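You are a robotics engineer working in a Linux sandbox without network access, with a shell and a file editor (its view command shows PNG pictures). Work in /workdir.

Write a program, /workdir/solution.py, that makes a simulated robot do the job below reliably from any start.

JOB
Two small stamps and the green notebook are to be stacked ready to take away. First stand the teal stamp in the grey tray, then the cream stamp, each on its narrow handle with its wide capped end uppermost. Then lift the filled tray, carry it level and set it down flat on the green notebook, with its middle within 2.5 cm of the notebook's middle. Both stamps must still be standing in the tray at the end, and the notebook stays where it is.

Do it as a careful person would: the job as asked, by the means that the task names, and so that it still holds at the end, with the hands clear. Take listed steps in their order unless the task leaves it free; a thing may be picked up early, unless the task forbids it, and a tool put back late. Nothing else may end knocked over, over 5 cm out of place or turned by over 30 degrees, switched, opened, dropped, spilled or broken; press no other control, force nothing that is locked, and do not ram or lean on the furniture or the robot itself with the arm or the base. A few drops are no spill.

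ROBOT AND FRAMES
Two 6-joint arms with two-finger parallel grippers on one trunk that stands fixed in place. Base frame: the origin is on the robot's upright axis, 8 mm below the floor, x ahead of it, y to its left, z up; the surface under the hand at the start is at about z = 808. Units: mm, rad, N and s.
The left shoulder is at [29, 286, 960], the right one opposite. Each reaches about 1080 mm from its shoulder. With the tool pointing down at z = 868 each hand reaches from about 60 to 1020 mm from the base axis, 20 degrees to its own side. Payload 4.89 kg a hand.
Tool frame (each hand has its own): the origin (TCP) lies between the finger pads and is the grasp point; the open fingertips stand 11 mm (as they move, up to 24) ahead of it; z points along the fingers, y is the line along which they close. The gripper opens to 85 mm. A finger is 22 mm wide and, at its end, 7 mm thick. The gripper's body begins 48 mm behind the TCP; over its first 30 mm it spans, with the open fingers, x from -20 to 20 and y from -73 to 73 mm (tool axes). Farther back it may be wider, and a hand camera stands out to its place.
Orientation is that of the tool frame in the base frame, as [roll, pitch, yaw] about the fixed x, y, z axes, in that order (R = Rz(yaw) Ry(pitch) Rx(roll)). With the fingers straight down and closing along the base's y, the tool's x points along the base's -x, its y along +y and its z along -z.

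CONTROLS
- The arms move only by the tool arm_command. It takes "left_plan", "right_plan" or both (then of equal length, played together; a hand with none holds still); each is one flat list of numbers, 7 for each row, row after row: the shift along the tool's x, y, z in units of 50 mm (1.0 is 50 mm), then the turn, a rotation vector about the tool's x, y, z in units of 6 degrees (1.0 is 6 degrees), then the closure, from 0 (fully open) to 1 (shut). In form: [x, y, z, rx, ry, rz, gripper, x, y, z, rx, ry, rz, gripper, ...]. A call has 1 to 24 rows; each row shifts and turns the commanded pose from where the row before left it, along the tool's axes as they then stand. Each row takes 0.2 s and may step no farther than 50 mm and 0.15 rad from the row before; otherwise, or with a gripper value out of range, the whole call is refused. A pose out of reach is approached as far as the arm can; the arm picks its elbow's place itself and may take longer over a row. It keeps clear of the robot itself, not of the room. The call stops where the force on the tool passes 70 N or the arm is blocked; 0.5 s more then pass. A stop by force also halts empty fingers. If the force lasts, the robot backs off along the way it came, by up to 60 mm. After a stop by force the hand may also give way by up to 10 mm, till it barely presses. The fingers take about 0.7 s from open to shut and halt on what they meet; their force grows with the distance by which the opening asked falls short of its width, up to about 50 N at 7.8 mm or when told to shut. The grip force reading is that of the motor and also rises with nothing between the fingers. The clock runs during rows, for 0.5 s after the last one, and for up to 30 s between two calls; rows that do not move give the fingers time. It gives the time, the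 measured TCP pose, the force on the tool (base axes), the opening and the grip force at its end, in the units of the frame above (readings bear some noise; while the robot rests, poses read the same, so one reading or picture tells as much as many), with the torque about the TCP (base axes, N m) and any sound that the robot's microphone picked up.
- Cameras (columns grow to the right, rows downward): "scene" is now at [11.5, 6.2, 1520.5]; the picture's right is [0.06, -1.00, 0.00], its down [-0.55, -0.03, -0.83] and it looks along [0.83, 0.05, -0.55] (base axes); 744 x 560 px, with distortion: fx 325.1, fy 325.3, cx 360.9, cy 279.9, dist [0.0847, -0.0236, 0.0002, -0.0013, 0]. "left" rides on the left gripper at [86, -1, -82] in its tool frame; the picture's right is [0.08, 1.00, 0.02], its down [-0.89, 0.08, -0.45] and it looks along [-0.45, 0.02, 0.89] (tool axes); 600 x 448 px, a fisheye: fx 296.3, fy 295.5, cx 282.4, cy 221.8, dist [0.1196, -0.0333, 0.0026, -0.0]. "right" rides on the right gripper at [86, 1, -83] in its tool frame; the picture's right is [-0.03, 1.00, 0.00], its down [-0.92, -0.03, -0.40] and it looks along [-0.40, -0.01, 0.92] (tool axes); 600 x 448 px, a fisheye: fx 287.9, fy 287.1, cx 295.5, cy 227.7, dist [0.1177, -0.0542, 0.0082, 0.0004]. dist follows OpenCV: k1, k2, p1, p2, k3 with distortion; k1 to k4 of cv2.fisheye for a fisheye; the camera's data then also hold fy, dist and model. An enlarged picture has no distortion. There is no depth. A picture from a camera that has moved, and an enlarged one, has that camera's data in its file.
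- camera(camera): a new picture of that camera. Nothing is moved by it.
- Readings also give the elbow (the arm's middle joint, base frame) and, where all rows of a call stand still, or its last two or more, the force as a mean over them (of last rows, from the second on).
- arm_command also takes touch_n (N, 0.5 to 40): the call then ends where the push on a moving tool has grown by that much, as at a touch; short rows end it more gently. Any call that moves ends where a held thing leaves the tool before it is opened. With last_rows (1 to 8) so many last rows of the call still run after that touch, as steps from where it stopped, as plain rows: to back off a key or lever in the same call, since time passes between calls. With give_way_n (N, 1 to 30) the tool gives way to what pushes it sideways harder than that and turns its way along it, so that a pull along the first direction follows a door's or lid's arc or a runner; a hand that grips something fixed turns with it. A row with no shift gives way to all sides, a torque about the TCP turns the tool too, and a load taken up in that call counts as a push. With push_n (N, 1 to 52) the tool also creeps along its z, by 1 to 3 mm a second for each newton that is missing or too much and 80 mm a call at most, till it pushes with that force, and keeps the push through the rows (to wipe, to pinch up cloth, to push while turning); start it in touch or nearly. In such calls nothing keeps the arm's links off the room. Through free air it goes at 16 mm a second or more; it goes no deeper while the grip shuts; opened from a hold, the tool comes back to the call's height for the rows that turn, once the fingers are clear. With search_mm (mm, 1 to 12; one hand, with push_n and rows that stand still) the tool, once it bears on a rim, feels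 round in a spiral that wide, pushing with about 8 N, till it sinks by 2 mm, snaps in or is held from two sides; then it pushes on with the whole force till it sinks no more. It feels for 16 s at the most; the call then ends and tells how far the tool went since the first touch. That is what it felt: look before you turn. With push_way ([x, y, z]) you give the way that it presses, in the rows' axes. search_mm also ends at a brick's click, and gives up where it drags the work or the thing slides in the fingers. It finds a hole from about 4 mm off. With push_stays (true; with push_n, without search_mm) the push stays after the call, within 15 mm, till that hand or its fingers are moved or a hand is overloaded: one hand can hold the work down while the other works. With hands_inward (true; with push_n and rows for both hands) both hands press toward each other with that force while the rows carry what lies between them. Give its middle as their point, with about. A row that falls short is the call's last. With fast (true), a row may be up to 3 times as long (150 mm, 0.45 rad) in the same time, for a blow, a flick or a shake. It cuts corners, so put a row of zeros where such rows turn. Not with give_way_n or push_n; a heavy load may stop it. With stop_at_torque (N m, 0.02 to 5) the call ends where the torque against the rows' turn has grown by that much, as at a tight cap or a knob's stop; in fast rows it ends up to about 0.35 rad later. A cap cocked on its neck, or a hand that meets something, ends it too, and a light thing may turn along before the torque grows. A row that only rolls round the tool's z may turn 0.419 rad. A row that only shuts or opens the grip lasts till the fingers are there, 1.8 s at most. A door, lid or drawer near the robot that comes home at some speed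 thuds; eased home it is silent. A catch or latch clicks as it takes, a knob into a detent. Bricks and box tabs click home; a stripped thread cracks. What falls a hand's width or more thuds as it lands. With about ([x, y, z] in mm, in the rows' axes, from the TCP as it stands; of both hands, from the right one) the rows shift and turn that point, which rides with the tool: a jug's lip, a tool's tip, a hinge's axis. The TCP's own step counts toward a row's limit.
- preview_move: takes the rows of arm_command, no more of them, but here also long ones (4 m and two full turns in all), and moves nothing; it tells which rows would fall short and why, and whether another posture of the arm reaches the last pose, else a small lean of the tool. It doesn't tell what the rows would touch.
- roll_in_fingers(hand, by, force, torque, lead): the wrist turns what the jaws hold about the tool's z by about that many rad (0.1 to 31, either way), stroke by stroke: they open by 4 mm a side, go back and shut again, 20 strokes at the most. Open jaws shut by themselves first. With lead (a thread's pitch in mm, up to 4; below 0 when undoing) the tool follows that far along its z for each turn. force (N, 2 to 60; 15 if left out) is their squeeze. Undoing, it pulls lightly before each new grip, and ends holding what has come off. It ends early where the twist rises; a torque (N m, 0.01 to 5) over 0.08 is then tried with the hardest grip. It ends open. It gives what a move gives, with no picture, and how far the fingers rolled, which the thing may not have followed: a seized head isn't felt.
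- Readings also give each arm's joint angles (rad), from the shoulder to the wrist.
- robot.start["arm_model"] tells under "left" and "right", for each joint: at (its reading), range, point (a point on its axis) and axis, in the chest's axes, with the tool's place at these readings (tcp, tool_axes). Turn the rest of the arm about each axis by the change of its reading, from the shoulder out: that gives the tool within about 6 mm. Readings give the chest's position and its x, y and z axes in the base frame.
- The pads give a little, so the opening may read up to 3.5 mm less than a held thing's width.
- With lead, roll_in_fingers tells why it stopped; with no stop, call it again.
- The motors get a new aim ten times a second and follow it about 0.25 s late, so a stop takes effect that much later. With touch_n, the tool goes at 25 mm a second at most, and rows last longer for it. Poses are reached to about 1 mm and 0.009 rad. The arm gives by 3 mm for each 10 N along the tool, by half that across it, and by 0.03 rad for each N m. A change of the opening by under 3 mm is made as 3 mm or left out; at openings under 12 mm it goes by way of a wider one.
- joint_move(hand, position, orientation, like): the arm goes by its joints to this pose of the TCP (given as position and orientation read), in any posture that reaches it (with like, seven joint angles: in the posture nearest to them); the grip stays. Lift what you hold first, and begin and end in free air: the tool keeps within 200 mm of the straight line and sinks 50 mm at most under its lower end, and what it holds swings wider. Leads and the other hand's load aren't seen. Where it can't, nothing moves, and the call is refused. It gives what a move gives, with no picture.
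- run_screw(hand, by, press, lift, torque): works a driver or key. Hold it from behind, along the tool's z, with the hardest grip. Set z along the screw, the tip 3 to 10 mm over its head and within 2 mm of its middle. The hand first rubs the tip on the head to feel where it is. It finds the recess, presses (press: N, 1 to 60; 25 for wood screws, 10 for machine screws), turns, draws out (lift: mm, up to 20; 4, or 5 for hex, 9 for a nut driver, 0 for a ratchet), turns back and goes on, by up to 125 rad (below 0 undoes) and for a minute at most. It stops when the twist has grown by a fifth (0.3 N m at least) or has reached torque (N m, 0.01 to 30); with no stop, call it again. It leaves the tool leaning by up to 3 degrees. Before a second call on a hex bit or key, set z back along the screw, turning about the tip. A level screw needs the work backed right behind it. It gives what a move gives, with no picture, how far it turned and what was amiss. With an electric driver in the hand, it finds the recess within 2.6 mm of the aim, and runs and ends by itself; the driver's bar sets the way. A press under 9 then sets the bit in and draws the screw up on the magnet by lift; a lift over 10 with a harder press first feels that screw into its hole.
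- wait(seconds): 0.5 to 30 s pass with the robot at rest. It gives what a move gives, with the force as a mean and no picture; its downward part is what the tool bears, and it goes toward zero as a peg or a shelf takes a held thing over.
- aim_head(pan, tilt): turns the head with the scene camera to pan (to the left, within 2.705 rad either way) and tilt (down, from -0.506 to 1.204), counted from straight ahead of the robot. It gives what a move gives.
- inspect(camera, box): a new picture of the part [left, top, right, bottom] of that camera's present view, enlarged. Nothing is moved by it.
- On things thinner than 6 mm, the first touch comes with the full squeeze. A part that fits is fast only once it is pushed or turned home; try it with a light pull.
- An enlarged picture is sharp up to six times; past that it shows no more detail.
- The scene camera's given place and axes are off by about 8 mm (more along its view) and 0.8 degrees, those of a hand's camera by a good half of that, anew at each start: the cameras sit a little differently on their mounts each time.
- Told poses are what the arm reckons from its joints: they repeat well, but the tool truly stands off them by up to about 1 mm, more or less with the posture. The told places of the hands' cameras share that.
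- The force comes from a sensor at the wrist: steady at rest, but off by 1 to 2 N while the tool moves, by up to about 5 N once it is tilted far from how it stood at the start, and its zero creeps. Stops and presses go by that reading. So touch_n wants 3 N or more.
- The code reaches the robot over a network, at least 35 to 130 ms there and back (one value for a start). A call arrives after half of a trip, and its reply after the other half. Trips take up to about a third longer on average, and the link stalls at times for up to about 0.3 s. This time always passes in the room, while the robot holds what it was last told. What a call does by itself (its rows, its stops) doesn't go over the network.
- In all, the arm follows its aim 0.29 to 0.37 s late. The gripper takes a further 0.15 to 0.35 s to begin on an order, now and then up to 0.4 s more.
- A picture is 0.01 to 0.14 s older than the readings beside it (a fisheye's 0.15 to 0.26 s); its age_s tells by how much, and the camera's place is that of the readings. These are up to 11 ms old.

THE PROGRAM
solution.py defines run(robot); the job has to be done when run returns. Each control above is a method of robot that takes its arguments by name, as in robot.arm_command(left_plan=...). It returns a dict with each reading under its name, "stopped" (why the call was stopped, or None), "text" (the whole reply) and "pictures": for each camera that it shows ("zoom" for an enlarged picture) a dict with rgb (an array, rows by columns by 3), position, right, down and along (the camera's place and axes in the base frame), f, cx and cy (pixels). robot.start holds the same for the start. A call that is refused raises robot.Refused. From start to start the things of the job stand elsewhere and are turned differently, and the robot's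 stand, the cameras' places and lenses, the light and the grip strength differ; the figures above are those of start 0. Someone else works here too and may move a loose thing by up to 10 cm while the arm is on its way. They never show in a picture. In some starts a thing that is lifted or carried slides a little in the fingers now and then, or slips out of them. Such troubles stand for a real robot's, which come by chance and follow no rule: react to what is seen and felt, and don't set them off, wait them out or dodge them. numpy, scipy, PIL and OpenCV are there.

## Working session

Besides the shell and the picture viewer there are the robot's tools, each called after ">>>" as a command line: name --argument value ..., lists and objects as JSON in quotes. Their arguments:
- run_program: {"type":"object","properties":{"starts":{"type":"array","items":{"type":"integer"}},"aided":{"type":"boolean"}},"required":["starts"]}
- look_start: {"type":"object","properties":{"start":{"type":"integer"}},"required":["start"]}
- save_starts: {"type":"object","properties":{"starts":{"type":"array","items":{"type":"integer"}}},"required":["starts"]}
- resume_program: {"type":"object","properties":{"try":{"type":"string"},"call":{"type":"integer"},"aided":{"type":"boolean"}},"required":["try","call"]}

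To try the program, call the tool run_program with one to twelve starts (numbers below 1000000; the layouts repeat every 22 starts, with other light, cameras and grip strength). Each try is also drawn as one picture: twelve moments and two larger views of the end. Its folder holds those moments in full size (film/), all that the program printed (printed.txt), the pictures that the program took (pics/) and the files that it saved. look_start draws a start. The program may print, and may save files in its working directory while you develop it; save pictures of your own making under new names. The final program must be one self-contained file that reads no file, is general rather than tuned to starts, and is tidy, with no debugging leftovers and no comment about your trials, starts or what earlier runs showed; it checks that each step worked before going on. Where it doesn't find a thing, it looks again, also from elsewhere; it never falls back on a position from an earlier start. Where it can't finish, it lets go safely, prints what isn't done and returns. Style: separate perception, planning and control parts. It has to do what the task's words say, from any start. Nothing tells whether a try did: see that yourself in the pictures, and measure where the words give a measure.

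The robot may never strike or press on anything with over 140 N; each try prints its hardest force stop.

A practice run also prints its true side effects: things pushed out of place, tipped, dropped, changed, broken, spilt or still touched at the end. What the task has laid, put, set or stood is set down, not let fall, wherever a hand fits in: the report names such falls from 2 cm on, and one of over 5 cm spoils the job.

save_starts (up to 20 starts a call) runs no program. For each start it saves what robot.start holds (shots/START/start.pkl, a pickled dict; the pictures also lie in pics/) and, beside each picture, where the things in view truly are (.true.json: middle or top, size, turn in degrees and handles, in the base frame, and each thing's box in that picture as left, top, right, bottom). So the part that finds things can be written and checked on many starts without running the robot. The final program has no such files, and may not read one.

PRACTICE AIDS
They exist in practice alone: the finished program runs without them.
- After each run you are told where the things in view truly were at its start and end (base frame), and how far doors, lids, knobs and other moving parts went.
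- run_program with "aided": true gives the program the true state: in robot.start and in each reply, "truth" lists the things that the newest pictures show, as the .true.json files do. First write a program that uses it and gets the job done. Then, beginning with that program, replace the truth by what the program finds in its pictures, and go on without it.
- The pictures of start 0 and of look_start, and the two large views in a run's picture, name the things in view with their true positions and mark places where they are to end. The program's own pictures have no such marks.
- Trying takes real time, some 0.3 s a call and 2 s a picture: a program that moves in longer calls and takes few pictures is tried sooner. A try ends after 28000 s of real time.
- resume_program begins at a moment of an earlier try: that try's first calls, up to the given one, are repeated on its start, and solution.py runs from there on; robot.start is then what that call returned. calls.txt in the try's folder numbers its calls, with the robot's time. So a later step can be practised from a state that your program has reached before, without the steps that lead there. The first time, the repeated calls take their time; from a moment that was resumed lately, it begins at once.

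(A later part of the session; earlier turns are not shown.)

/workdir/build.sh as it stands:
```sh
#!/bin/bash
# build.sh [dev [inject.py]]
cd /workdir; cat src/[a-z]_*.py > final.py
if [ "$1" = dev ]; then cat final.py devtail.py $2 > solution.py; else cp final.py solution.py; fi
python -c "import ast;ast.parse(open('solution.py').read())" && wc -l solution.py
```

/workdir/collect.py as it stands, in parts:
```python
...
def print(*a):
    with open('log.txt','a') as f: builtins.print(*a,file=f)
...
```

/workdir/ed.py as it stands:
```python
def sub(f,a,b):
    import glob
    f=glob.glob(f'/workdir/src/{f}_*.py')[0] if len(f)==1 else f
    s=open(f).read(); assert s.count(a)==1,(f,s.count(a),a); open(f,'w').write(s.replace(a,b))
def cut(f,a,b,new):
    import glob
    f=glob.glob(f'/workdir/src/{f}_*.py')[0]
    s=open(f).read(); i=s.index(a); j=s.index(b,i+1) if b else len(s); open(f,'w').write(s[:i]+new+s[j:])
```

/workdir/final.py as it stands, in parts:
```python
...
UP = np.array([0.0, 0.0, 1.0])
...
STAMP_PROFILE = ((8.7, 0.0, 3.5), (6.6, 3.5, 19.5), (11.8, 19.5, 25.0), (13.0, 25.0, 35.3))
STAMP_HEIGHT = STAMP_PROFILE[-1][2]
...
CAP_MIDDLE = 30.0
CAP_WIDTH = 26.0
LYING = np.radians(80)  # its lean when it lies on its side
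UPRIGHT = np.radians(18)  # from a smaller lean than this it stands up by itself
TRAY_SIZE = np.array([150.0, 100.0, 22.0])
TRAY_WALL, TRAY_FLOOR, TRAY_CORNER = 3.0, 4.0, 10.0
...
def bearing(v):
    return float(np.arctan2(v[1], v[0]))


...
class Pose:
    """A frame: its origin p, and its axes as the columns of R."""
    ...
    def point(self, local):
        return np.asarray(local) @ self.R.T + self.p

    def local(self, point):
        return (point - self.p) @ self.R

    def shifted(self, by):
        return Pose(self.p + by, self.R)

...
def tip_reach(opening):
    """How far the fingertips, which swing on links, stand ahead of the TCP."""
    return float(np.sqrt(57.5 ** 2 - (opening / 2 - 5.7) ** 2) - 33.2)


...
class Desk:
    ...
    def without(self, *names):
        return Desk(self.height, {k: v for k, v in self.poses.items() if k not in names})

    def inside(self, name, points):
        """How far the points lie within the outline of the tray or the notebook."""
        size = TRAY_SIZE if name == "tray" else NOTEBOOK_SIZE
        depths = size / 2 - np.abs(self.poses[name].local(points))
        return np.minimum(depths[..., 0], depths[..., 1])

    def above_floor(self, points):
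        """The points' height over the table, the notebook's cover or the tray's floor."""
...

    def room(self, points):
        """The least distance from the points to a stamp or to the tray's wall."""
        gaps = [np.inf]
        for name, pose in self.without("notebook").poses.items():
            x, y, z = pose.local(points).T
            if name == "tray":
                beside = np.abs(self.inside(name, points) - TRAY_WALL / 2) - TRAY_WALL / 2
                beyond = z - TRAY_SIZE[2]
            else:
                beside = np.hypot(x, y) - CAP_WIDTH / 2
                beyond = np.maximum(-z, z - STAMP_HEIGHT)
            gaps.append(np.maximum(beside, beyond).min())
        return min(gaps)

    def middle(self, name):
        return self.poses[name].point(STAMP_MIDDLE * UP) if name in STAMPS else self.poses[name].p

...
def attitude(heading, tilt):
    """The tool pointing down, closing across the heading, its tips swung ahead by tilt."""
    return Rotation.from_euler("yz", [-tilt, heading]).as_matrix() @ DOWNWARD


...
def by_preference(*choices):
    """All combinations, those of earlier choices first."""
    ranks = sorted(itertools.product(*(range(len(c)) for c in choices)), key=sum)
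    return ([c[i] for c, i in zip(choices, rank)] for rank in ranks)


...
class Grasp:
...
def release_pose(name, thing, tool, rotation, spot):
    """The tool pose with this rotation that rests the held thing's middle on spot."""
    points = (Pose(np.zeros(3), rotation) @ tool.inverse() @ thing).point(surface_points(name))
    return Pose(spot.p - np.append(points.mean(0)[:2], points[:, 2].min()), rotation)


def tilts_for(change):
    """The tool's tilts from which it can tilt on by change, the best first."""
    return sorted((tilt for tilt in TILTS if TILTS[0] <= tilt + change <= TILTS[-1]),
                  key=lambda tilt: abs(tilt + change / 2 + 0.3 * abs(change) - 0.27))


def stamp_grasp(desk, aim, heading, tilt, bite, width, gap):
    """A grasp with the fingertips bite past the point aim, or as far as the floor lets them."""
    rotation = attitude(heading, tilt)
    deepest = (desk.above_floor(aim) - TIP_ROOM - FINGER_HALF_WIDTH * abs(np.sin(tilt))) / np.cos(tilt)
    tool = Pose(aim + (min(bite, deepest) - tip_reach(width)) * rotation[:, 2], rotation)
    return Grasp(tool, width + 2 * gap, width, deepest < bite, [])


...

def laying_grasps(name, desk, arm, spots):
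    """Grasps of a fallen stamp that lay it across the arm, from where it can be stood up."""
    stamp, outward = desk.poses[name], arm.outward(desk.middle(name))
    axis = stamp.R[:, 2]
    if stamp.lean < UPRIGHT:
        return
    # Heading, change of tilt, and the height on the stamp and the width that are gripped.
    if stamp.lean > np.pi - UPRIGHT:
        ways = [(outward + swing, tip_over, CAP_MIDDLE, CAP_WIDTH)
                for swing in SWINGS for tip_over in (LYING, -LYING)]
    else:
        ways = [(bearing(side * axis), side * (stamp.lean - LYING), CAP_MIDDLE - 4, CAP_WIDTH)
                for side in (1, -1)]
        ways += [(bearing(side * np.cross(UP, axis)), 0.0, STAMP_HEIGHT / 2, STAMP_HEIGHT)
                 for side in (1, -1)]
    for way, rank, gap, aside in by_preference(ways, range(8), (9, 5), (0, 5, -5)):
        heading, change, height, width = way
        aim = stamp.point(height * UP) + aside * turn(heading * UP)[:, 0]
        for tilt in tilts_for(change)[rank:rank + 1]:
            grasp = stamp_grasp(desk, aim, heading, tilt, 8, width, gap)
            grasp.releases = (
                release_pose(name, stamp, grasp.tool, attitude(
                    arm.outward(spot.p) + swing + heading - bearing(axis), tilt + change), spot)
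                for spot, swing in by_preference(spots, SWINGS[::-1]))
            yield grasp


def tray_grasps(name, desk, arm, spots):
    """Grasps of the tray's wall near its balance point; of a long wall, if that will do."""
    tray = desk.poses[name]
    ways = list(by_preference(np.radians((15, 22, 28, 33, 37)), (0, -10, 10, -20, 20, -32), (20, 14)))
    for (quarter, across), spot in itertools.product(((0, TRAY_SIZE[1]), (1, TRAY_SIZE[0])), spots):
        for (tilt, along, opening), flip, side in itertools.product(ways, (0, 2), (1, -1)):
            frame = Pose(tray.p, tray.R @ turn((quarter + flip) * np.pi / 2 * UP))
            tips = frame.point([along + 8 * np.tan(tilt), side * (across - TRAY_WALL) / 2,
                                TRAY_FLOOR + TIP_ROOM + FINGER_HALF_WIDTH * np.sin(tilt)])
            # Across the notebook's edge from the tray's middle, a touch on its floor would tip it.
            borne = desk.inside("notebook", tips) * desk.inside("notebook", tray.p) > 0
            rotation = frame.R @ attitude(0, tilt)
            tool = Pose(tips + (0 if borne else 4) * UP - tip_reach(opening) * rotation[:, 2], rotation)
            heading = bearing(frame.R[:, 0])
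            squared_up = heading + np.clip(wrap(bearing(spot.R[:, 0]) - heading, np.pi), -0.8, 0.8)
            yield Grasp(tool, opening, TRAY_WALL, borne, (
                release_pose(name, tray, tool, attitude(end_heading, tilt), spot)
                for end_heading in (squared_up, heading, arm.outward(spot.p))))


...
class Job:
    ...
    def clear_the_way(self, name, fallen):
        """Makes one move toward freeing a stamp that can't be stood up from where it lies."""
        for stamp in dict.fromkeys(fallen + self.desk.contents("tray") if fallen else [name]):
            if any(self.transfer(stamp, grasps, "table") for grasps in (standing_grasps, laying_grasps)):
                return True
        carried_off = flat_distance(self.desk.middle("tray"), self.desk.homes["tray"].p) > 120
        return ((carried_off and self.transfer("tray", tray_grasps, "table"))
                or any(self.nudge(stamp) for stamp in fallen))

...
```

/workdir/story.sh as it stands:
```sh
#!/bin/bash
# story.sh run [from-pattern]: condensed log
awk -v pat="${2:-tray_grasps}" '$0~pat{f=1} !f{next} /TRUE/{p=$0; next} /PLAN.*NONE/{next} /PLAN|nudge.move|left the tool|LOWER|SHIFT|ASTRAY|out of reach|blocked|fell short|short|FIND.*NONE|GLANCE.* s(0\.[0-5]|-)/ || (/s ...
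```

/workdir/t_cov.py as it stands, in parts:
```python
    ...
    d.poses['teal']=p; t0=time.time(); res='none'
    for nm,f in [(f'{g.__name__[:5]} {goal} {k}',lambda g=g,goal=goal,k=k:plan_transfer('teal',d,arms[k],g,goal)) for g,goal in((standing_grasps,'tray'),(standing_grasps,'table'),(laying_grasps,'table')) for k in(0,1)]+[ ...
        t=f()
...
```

```bash
cd /workdir && cp -r src src_bak1 && python - <<'E'
from ed import *
cut('f','    def room(self','    def middle(','''    def room(self, points):
        """The least distance from the points to a stamp or to the tray's wall."""
        gaps = [np.inf]
        for name, pose in self.without("notebook").poses.items():
            x, y, z = pose.local(points).T
            if name == "tray":
                beside = np.abs(self.inside(name, points) - TRAY_WALL / 2) - TRAY_WALL / 2
                gaps.append(np.maximum(beside, z - TRAY_SIZE[2]).min())
            else:
                off_axis = np.hypot(x, y)
                gaps += [np.maximum(off_axis - radius, np.maximum(bottom - z, z - top)).min()
                         for radius, bottom, top in STAMP_PROFILE]
        return min(gaps)

''')
cut('g','def laying_grasps','def tray_grasps','''def lying_releases(name, desk, arm, spots, tool, heading, tilt):
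    """Releases that lay a stamp across the arm, from where it can be stood up."""
    stamp = desk.poses[name]
    for spot, swing in by_preference(spots, SWINGS[::-1]):
        rotation = attitude(arm.outward(spot.p) + swing + heading - bearing(stamp.R[:, 2]), tilt)
        yield release_pose(name, stamp, tool, rotation, spot)


def laying_grasps(name, desk, arm, spots):
    """Grasps of a fallen stamp, across its cap or end to end, to lay it somewhere else."""
    stamp, outward = desk.poses[name], arm.outward(desk.middle(name))
    axis = stamp.R[:, 2]
    # Heading, change of tilt, and the height on the stamp and the width that are gripped.
    if stamp.lean > np.pi - UPRIGHT:
        ways = [(outward + swing, tip_over, CAP_MIDDLE, CAP_WIDTH)
                for swing in SWINGS for tip_over in (LYING, -LYING)]
    elif stamp.lean > UPRIGHT:
        ways = [(bearing(side * axis), side * (stamp.lean - LYING), CAP_MIDDLE - 4, CAP_WIDTH)
                for side in (1, -1)]
        ways += [(bearing(side * np.cross(UP, axis)), 0.0, STAMP_HEIGHT / 2, STAMP_HEIGHT)
                 for side in (1, -1)]
    else:
        return
    for (heading, change, height, width), rank, gap in by_preference(ways, range(8), (9, 5)):
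        for tilt in tilts_for(change)[rank:rank + 1]:
            grasp = stamp_grasp(desk, stamp.point(height * UP), heading, tilt, 8, width, gap)
            grasp.releases = lying_releases(name, desk, arm, spots, grasp.tool, heading, tilt + change)
            yield grasp


def pinching_grasps(name, desk, arm, spots):
    """Grasps of a lying stamp's head by its flat faces, where they stand over the tray's rim."""
    stamp = desk.poses[name]
    if abs(stamp.lean - np.pi / 2) > UPRIGHT:
        return
    for tilt, side in by_preference(np.radians((0, 10, 20, 30, -15, -30)), (1, -1)):
        heading = bearing(side * np.cross(UP, stamp.R[:, 2]))
        rotation = attitude(heading, tilt)
        # The fingertips' lower corners go just over the neck.
        corner = stamp.point((STAMP_HEIGHT - HEAD_LENGTH / 2) * UP)
        corner += (TRAY_SIZE[2] - TRAY_FLOOR + 3 - desk.above_floor(corner)) * UP
        tool = Pose(corner - rotation @ (-7 * np.sign(tilt), 0, tip_reach(HEAD_LENGTH)), rotation)
        tool = tool.shifted(4 * abs(np.sin(tilt)) * UP)
        yield Grasp(tool, HEAD_LENGTH + 10, HEAD_LENGTH, True,
                    lying_releases(name, desk, arm, spots, tool, heading, tilt))


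''')
sub('a','CAP_WIDTH = 26.0\n','CAP_WIDTH = 26.0\nHEAD_LENGTH = STAMP_HEIGHT - STAMP_PROFILE[2][1]  # body and cap together\n')
sub('i','for grasps in (standing_grasps, laying_grasps)):','for grasps in (standing_grasps, laying_grasps, pinching_grasps)):')
s=open('t_cov.py').read().replace("(laying_grasps,'table'))","(laying_grasps,'table'),(pinching_grasps,'table'))").replace("for g in(standing_grasps,laying_grasps)","for g in(standing_grasps,laying_grasps,pinching_grasps)"); open('t_cov.py','w').write(s)
E
./build.sh dev inj.py; python -c "
from final import *
R=attitude(0,0.4); print(R[:,0])"; (OMP_NUM_THREADS=1 timeout 400 python t_cov.py 120 2>&1 | tail -30)
```

```text
1408 solution.py
[-0.92106099  0.         -0.38941834]
('nb', 'cleared la 0') 2
('nb', 'cleared pi 0') 19
('nb', 'cleared st 0') 3
('nb', 'layin table 0 then [True, False]') 3
('nb', 'layin table 0 then [True, True]') 3
('nb', 'pinch table 0') 7
('nb', 'pinch table 1') 2
('nb', 'stand table 0') 1
('start', 'cleared st 0') 1
('start', 'layin table 0 then [True, False]') 4
('start', 'layin table 0 then [True, True]') 15
('start', 'pinch table 0') 53
('start', 'stand tray 0') 7
0.5843136310577393
```

```bash
cd /workdir && python - <<'E'
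from ed import *
sub('g','(-7 * np.sign(tilt), 0,','(7 * np.sign(tilt), 0,')
E
./build.sh dev inj.py; (OMP_NUM_THREADS=1 timeout 400 python t_cov.py 120 2>&1 | tail -30)
```

```text
1408 solution.py
('nb', 'cleared la 0') 2
('nb', 'cleared pi 0') 7
('nb', 'cleared st 0') 3
('nb', 'layin table 0 then [True, False]') 3
('nb', 'layin table 0 then [True, True]') 3
('nb', 'pinch table 0') 20
('nb', 'pinch table 1') 1
('nb', 'stand table 0') 1
('start', 'cleared st 0') 1
('start', 'layin table 0 then [True, False]') 4
('start', 'layin table 0 then [True, True]') 15
('start', 'pinch table 0') 53
('start', 'stand tray 0') 7
0.557387113571167
```

>>> run_program --starts '[55,60,61,64]' --aided true

```text
start 55: the program ran to its end; ended at 411 s after 215 calls; force stops 0; side effects: none; picture: runs/017_start55/film.png
truly, at the start (base frame, mm): teal stamp middle [627.0, 2.0, 819.0], turned -88.0 degrees; grey stamp tray top [849.0, 298.0, 807.0], turned -68.0 degrees; cream stamp middle [633.0, -108.0, 819.0], turned -85.0 degrees; grey stamp tray middle [849.0, 298.0, 814.0], turned -68.0 degrees; green notebook middle [884.0, 118.0, 810.0], turned -164.0 degrees; cream stamp cap middle [633.0, -108.0, 833.0], turned -85.0 degrees; stamped sheet middle [853.0, -155.0, 804.0], its own corners [[747.0, -57.0, 806.0], [759.0, -269.0, 804.0], [963.0, -255.0, 807.0], [946.0, -41.0, 804.0]], 100% lying open; blank white sheet middle [771.0, 513.0, 804.0], its own corners [[683.0, 606.0, 806.0], [714.0, 399.0, 807.0], [860.0, 420.0, 804.0], [829.0, 628.0, 804.0]], 100% lying open; violet ink pad lid middle [869.0, -374.0, 815.0], turned to -0.0 degrees (shut 0.0, open 178.0); violet ink pad middle [869.0, -375.0, 808.0], turned -119.0 degrees; teal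 stamp cap middle [627.0, 2.0, 833.0], turned -88.0 degrees; pink stamp middle [957.0, -378.0, 822.0], turned -44.0 degrees; pink stamp cap middle [957.0, -378.0, 809.0], turned -44.0 degrees; red ink pad lid middle [935.0, 483.0, 815.0], turned to -0.0 degrees (shut 0.0, open 178.0); red ink pad middle [935.0, 482.0, 808.0], turned -72.0 degrees
truly, at the end (base frame, mm): teal stamp middle [905.0, 146.0, 836.0], turned -22.0 degrees; grey stamp tray top [883.0, 119.0, 820.0], turned -22.0 degrees; cream stamp middle [876.0, 80.0, 836.0], turned 12.0 degrees; grey stamp tray middle [883.0, 119.0, 827.0], turned -22.0 degrees; green notebook middle [884.0, 118.0, 810.0], turned -164.0 degrees
truly, parts that move: violet ink pad lid turns from 0 (shut) to 178 (open) degrees: -0 at the start, -0 to -0 on the way, -0 at the end; red ink pad lid turns from 0 (shut) to 178 (open) degrees: -0 at the start, -0 to -0 on the way, -0 at the end; desk lamp switch slides from 0 (shut) to 2 (open) mm: -0 at the start, -0 to -0 on the way, -0 at the end
INJECT drop tray
Trying again to set the filled tray on the notebook: it slipped out of the fingers.

start 60: the program ran to its end; ended at 234 s after 127 calls; force stops 0; side effects: none; picture: runs/017_start60/film.png
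truly, at the start (base frame, mm): teal stamp middle [678.0, -72.0, 817.0], turned -95.0 degrees; grey stamp tray top [824.0, 228.0, 805.0], turned -103.0 degrees; cream stamp middle [681.0, -166.0, 817.0], turned -89.0 degrees; grey stamp tray middle [824.0, 228.0, 812.0], turned -103.0 degrees; green notebook middle [865.0, 6.0, 807.0], turned 50.0 degrees; cream stamp cap middle [681.0, -166.0, 831.0], turned -89.0 degrees; teal stamp cap middle [678.0, -72.0, 831.0], turned -95.0 degrees; violet ink pad lid middle [772.0, -413.0, 813.0], turned to -0.0 degrees (shut 0.0, open 178.0); violet ink pad middle [773.0, -414.0, 806.0], turned -73.0 degrees; blank white sheet middle [894.0, 429.0, 801.0], its own corners [[820.0, 533.0, 804.0], [821.0, 323.0, 804.0], [969.0, 324.0, 801.0], [968.0, 534.0, 801.0]], 100% lying open; stamped sheet middle [881.0, -245.0, 801.0], its own corners [[790.0, -132.0, 803.0], [772.0, -344.0, 801.0], [976.0, -360.0, 804.0], [989.0, -145.0, 801.0]], 100% lying open
truly, at the end (base frame, mm): teal stamp middle [889.0, -23.0, 834.0], turned -106.0 degrees; grey stamp tray top [867.0, 7.0, 818.0], turned -131.0 degrees; cream stamp middle [834.0, 23.0, 834.0], turned -129.0 degrees; grey stamp tray middle [867.0, 7.0, 825.0], turned -131.0 degrees; green notebook middle [865.0, 6.0, 807.0], turned 50.0 degrees
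truly, parts that move: violet ink pad lid turns from 0 (shut) to 178 (open) degrees: -0 at the start, -0 to -0 on the way, -0 at the end; red ink pad lid turns from 0 (shut) to 178 (open) degrees: -0 at the start, -0 to -0 on the way, -0 at the end
INJECT tipin cream
Trying again to stand the cream stamp in the tray: it slipped out of the fingers.

start 61: the program ran to its end; ended at 571 s after 313 calls; force stops 0; side effects: none; picture: runs/017_start61/film.png
truly, at the start (base frame, mm): teal stamp middle [638.0, -109.0, 820.0], turned -99.0 degrees; grey stamp tray top [600.0, 81.0, 808.0], turned -74.0 degrees; cream stamp middle [641.0, -202.0, 820.0], turned -100.0 degrees; grey stamp tray middle [600.0, 81.0, 815.0], turned -74.0 degrees; green notebook middle [928.0, 52.0, 810.0], turned 84.0 degrees; cream stamp cap middle [641.0, -202.0, 834.0], turned -100.0 degrees; teal stamp cap middle [638.0, -109.0, 834.0], turned -99.0 degrees; blank white sheet middle [856.0, 379.0, 804.0], its own corners [[780.0, 482.0, 807.0], [785.0, 273.0, 807.0], [933.0, 276.0, 804.0], [928.0, 486.0, 804.0]], 100% lying open; stamped sheet middle [854.0, -294.0, 804.0], its own corners [[761.0, -184.0, 806.0], [746.0, -396.0, 804.0], [950.0, -408.0, 807.0], [960.0, -193.0, 804.0]], 100% lying open
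truly, at the end (base frame, mm): teal stamp middle [895.0, 65.0, 837.0], turned 26.0 degrees; grey stamp tray top [929.0, 55.0, 821.0], turned -96.0 degrees; cream stamp middle [966.0, 58.0, 837.0], turned -16.0 degrees; grey stamp tray middle [929.0, 55.0, 828.0], turned -96.0 degrees; green notebook middle [928.0, 52.0, 810.0], turned 84.0 degrees
truly, parts that move: violet ink pad lid turns from 0 (shut) to 178 (open) degrees: -0 at the start, -0 to -0 on the way, -0 at the end; red ink pad lid turns from 0 (shut) to 178 (open) degrees: -0 at the start, -0 to -0 on the way, -0 at the end
INJECT drop tray
Trying again to set the filled tray on the notebook: it slipped out of the fingers.
Trying again to set the filled tray on the notebook: it slipped out of the fingers.
Trying again to set the filled tray on the notebook: it slipped out of the fingers.
Trying again to stand the teal stamp in the tray: it slipped out of the fingers.

start 64: the program ran to its end; ended at 407 s after 210 calls; force stops 0; side effects: none; picture: runs/017_start64/film.png
truly, at the start (base frame, mm): teal stamp middle [604.0, -49.0, 823.0], turned -80.0 degrees; grey stamp tray top [514.0, 107.0, 811.0], turned -98.0 degrees; cream stamp middle [624.0, -155.0, 823.0], turned -105.0 degrees; grey stamp tray middle [514.0, 107.0, 818.0], turned -98.0 degrees; green notebook middle [839.0, 6.0, 814.0], turned 28.0 degrees; violet ink pad lid middle [733.0, -418.0, 819.0], turned to -0.0 degrees (shut 0.0, open 178.0); violet ink pad middle [733.0, -419.0, 812.0], turned -108.0 degrees; cream stamp cap middle [624.0, -155.0, 837.0], turned -105.0 degrees; teal stamp cap middle [604.0, -49.0, 837.0], turned -80.0 degrees; stamped sheet middle [824.0, -236.0, 808.0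], its own corners [[728.0, -128.0, 810.0], [718.0, -340.0, 808.0], [923.0, -347.0, 811.0], [928.0, -132.0, 808.0]], 100% lying open; pink stamp middle [891.0, -485.0, 826.0], turned -51.0 degrees; pink stamp cap middle [891.0, -485.0, 813.0], turned -51.0 degrees
truly, at the end (base frame, mm): teal stamp middle [856.0, -23.0, 840.0], turned 108.0 degrees; grey stamp tray top [843.0, 7.0, 824.0], turned -144.0 degrees; cream stamp middle [814.0, 33.0, 840.0], turned 2.0 degrees; grey stamp tray middle [843.0, 7.0, 831.0], turned -144.0 degrees; green notebook middle [839.0, 6.0, 814.0], turned 28.0 degrees
truly, parts that move: violet ink pad lid turns from 0 (shut) to 178 (open) degrees: -0 at the start, -0 to -0 on the way, -0 at the end; red ink pad lid turns from 0 (shut) to 178 (open) degrees: -0 at the start, -0 to -0 on the way, -0 at the end
INJECT drop tray
Trying again to set the filled tray on the notebook: it slipped out of the fingers.
```

```bash
cd /workdir && for s in 55 61 64; do grep -A34 -E "PLAN_TRANSFER \w+ pinching_grasps table -?420 \[" runs/017_start$s/log.txt | grep -vE "DEV|PIC|GLANCE" | sed -E 's/ +/ /g; s/\| notebook.*//; s/clear_the_way/ctw/; s/stopped in row.*changed.*/touch/' | cut -c1-150 | grep -vE "pick.move|review"; echo; done; grep -c nudge runs/017*/log.txt; grep -c "out of reach" runs/017*/log.txt; ./story.sh 017_start61 | grep -B1 -A1 "left the tool"
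```

```text
 PLAN_TRANSFER cream pinching_grasps table 420 [846, 334, 856] [0, 20, 1] o25.799999999999997 room 2.1 lift 28 -> [638, -99, 850] [0, 20, -31] (0.0s)
173.3 l ctw.pick.lower [845.6, 334.7, 852.2] F [0.9, 0.4, 2.0] w 26.0 gf 0.2 touch
 TRUE teal [895, 347, 819] y25 t87 | cream [849, 324, 819] y3 t86 | tray [851, 299, 814] y-67 t0 
 LOWER ctw.pick -3.9 (0.0s)
174.6 l ctw.pick.rise.move [845.5, 334.6, 853.0] F [0.2, 0.2, 0.6] w 26.0 gf 0.1
 TRUE teal [895, 347, 819] y25 t86 | cream [848, 324, 819] y3 t86 | tray [851, 299, 814] y-67 t0 
175.9 l ctw.pick.grip.set_fingers [845.5, 334.6, 853.0] F [0.4, 0.6, 1.0] w 26.0 gf 0.0
182.6 l ctw.pick.grip.set_fingers [845.5, 334.5, 854.3] F [0.5, -0.2, 3.0] w 16.5 gf 42.8
 TRUE teal [895, 347, 819] y25 t86 | cream [849, 324, 820] y2 t88 | tray [851, 299, 814] y-67 t0 
184.7 l ctw.move [845.7, 334.3, 884.1] F [1.1, 0.3, 0.3] w 16.5 gf 42.7
 TRUE teal [895, 347, 819] y25 t86 | cream [849, 324, 849] y2 t88 | tray [851, 299, 814] y-67 t0 
189.2 l ctw.move [742.1, 117.4, 884.2] F [0.8, 0.4, 1.2] w 16.5 gf 42.3
 TRUE teal [895, 347, 819] y25 t86 | cream [743, 106, 850] y-14 t88 | tray [851, 299, 814] y-67 t0 
193.7 l ctw.move [639.3, -99.2, 884.7] F [-0.2, -0.5, 1.3] w 16.5 gf 42.3
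 TRUE teal [895, 347, 819] y25 t86 | cream [637, -110, 850] y-30 t88 | tray [851, 299, 814] y-67 t0 
197.3 l ctw.set_down.lower [639.6, -99.0, 850.5] F [-0.7, 0.2, 2.7] w 16.5 gf 42.5 touch
 TRUE teal [895, 347, 819] y25 t86 | cream [637, -109, 816] y-30 t88 | tray [851, 299, 814] y-67 t0 
 LOWER ctw.set_down 0.0 (0.0s)
199.0 l ctw.set_down.release.set_fingers [639.6, -99.0, 850.5] F [-0.5, 0.5, 2.3] w 25.2 gf 0.0
 TRUE teal [895, 347, 819] y25 t86 | cream [637, -109, 815] y-29 t87 | tray [851, 299, 814] y-67 t0 
200.7 l ctw.rise.move [639.5, -99.0, 900.2] F [-0.1, -0.5, 2.0] w 25.2 gf 0.1

 PLAN_TRANSFER teal pinching_grasps table -420 [551, 53, 853] [0, 0, -11] o25.799999999999997 room 3.1 lift 38 -> [641, -120, 850] [0, 0, 15] (0.0s)
376.2 r ctw.pick.lower [551.8, 53.5, 849.0] F [1.1, -1.4, 1.3] w 26.0 gf 0.1 touch
 TRUE teal [554, 64, 819] y167 t86 | cream [585, 77, 820] y-71 t87 | tray [601, 81, 815] y-74 t0 
 LOWER ctw.pick -3.6 (0.0s)
377.5 r ctw.pick.rise.move [551.3, 52.7, 850.6] F [0.8, -0.9, 0.4] w 26.0 gf 0.0
378.8 r ctw.pick.grip.set_fingers [551.3, 52.7, 850.6] F [0.5, -0.9, 0.4] w 26.0 gf 0.0
385.4 r ctw.pick.grip.set_fingers [551.4, 52.8, 850.8] F [0.5, -0.9, 0.5] w 16.4 gf 41.4
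 TRUE teal [554, 63, 820] y168 t88 | cream [585, 77, 820] y-71 t87 | tray [601, 81, 815] y-74 t0 
388.4 r ctw.move [550.5, 52.8, 890.5] F [0.9, -0.7, -0.2] w 16.4 gf 41.5
 TRUE teal [553, 63, 860] y167 t88 | cream [585, 77, 820] y-71 t87 | tray [601, 81, 815] y-74 t0 
392.1 r ctw.move [640.7, -120.4, 890.8] F [0.7, -0.3, 0.6] w 16.4 gf 41.1
 TRUE teal [639, -111, 860] y-167 t88 | cream [585, 77, 820] y-71 t87 | tray [601, 81, 815] y-74 t0 
396.4 r ctw.set_down.lower [640.8, -121.0, 846.8] F [0.2, -0.2, 1.4] w 16.4 gf 65.9 touch
 TRUE teal [639, -111, 816] y-167 t88 | cream [585, 77, 820] y-71 t87 | tray [601, 81, 815] y-74 t0 
 LOWER ctw.set_down -2.9 (0.0s)
398.1 r ctw.set_down.release.set_fingers [640.7, -121.0, 846.9] F [0.4, -0.2, 0.7] w 26.0 gf 0.1
 TRUE teal [639, -111, 815] y-169 t86 | cream [585, 77, 820] y-71 t87 | tray [601, 81, 815] y-74 t0 
399.8 r ctw.rise.move [640.8, -120.9, 897.2] F [0.4, -0.6, 0.0] w 26.0 gf 0.1

 PLAN_TRANSFER teal pinching_grasps table 420 [501, 78, 858] [0, 10, -59] o25.799999999999997 room 2.2 lift 28 -> [600, -60, 852] [0, 10, -32] (0.0s)
180.8 l ctw.pick.lower [501.3, 78.5, 853.3] F [-0.4, -0.2, 0.6] w 25.9 gf 0.1 touch
 TRUE teal [510, 86, 823] y-25 t80 | cream [452, 89, 823] y-7 t87 | tray [513, 107, 818] y-98 t0 
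 LOWER ctw.pick -4.7 (0.0s)
182.2 l ctw.pick.rise.move [500.4, 78.4, 855.1] F [-0.3, -0.3, 0.1] w 25.9 gf 0.2
 TRUE teal [509, 86, 823] y-25 t81 | cream [452, 89, 823] y-7 t87 | tray [513, 107, 818] y-98 t0 
183.7 l ctw.pick.grip.set_fingers [500.4, 78.4, 855.1] F [-0.2, -0.6, 0.4] w 25.9 gf 0.1
191.2 l ctw.pick.grip.set_fingers [500.4, 78.5, 855.3] F [-0.5, -0.5, 0.2] w 16.4 gf 37.7
 TRUE teal [508, 85, 823] y-51 t87 | cream [452, 89, 823] y-7 t87 | tray [513, 107, 818] y-98 t0 
194.3 l ctw.move [499.9, 78.0, 886.1] F [-0.7, -0.4, -0.3] w 16.4 gf 37.5
 TRUE teal [508, 84, 854] y-53 t88 | cream [452, 89, 823] y-7 t87 | tray [513, 107, 818] y-98 t0 
198.8 l ctw.move [599.3, -60.2, 886.4] F [-0.9, -0.1, 0.0] w 16.4 gf 38.3
 TRUE teal [603, -51, 855] y-25 t88 | cream [452, 89, 823] y-7 t87 | tray [513, 107, 818] y-98 t0 
202.4 l ctw.set_down.lower [599.4, -60.6, 851.7] F [-0.1, -0.4, 1.3] w 16.4 gf 37.8 touch
 TRUE teal [603, -51, 820] y-26 t88 | cream [452, 89, 823] y-7 t87 | tray [513, 107, 818] y-98 t0 
 LOWER ctw.set_down -0.5 (0.0s)
204.3 l ctw.set_down.release.set_fingers [599.4, -60.6, 851.6] F [0.0, -0.1, 0.2] w 25.2 gf 0.0
 TRUE teal [603, -51, 819] y-21 t86 | cream [452, 89, 823] y-7 t87 | tray [513, 107, 818] y-98 t0 
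206.1 l ctw.rise.move [599.8, -60.6, 901.4] F [-0.3, 0.1, 0.0] w 25.2 gf 0.0
--
 PLAN_TRANSFER cream pinching_grasps table 420 [450, 78, 856] [0, 0, -8] o25.799999999999997 room 2.8 lift 30 -> [617, -163, 853] [0, 0, -38] (0.0s)
229.8 l ctw.pick.lower [451.3, 78.5, 852.6] F [0.2, 0.6, 1.0] w 25.2 gf 0.1 touch
 TRUE teal [603, -51, 819] y-21 t86 | cream [451, 90, 823] y-10 t82 | tray [513, 107, 818] y-98 t0 
 LOWER ctw.pick -3.9 (0.0s)
231.2 l ctw.pick.rise.move [451.0, 78.5, 854.7] F [0.5, -0.1, 0.4] w 25.2 gf 0.1
 TRUE teal [603, -51, 819] y-21 t86 | cream [451, 89, 823] y-9 t84 | tray [513, 107, 818] y-98 t0 
232.8 l ctw.pick.grip.set_fingers [451.0, 78.4, 854.7] F [0.1, 0.3, 0.4] w 25.2 gf 0.0
239.6 l ctw.pick.grip.set_fingers [451.0, 78.4, 854.8] F [0.4, 0.6, 1.5] w 16.4 gf 40.1
 TRUE teal [603, -51, 819] y-21 t86 | cream [452, 88, 823] y-10 t88 | tray [513, 107, 818] y-98 t0 
241.8 l ctw.move [449.9, 77.6, 886.6] F [0.0, 0.2, -0.6] w 16.4 gf 39.7
 TRUE teal [603, -51, 819] y-21 t86 | cream [451, 88, 855] y-10 t88 | tray [513, 106, 818] y-98 t0 
247.0 l ctw.move [616.5, -162.8, 886.6] F [0.0, 0.7, 0.2] w 16.4 gf 39.4
 TRUE teal [603, -51, 819] y-21 t86 | cream [622, -155, 855] y-40 t87 | tray [513, 106, 818] y-98 t0 
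250.8 l ctw.set_down.lower [616.2, -162.9, 850.8] F [0.1, 0.6, 1.4] w 16.4 gf 39.8 touch
 TRUE teal [603, -51, 819] y-21 t86 | cream [622, -155, 819] y-39 t87 | tray [513, 106, 818] y-98 t0 
 LOWER ctw.set_down -1.8 (0.0s)
252.6 l ctw.set_down.release.set_fingers [616.1, -162.9, 850.8] F [0.1, 0.5, 0.6] w 25.2 gf 0.2
 TRUE teal [603, -51, 819] y-21 t86 | cream [621, -155, 819] y-41 t86 | tray [513, 106, 818] y-98 t0 
254.4 l ctw.rise.move [616.1, -162.8, 900.9] F [-0.1, 0.4, 0.0] w 25.2 gf 0.1

runs/017_start55/log.txt:9
runs/017_start60/log.txt:0
runs/017_start61/log.txt:0
runs/017_start64/log.txt:0
runs/017_start55/log.txt:0
runs/017_start60/log.txt:0
runs/017_start61/log.txt:0
runs/017_start64/log.txt:0
 TRUE teal [637, 83, 824] y-50 t0 | cream [569, 63, 824] y-45 t0 | tray [600, 81, 815] y-73 t0 
112.5 l move [582.0, 125.9, 870.3] F [0.1, -0.9, -0.4] w 0.0 gf 49.6 stopped in row 7 (left hand): the held thing left the tool; the comman
 TRUE teal [646, 70, 825] y-55 t51 | cream [570, 61, 824] y-45 t0 | tray [600, 83, 815] y-73 t0 
--
 TRUE teal [563, 80, 824] y157 t0 | cream [633, 101, 824] y3 t0 | tray [600, 83, 815] y-73 t0 
274.5 r move [609.9, 34.7, 868.7] F [1.4, -1.1, -0.9] w 0.0 gf 52.2 stopped in row 7 (right hand): the held thing left the tool; the comma
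 TRUE teal [565, 80, 824] y158 t0 | cream [633, 102, 824] y2 t0 | tray [600, 83, 815] y-73 t0 
--
 TRUE teal [739, 68, 828] y122 t56 | cream [776, 66, 827] y-104 t93 | tray [792, 65, 824] y-87 t7 
326.9 r move [783.4, 113.3, 876.8] F [2.1, -1.3, -0.7] w 0.0 gf 52.7 stopped in row 7 (right hand): the held thing left the tool; the comma
 TRUE teal [742, 60, 823] y155 t89 | cream [775, 65, 827] y-106 t93 | tray [792, 65, 824] y-88 t7 
```

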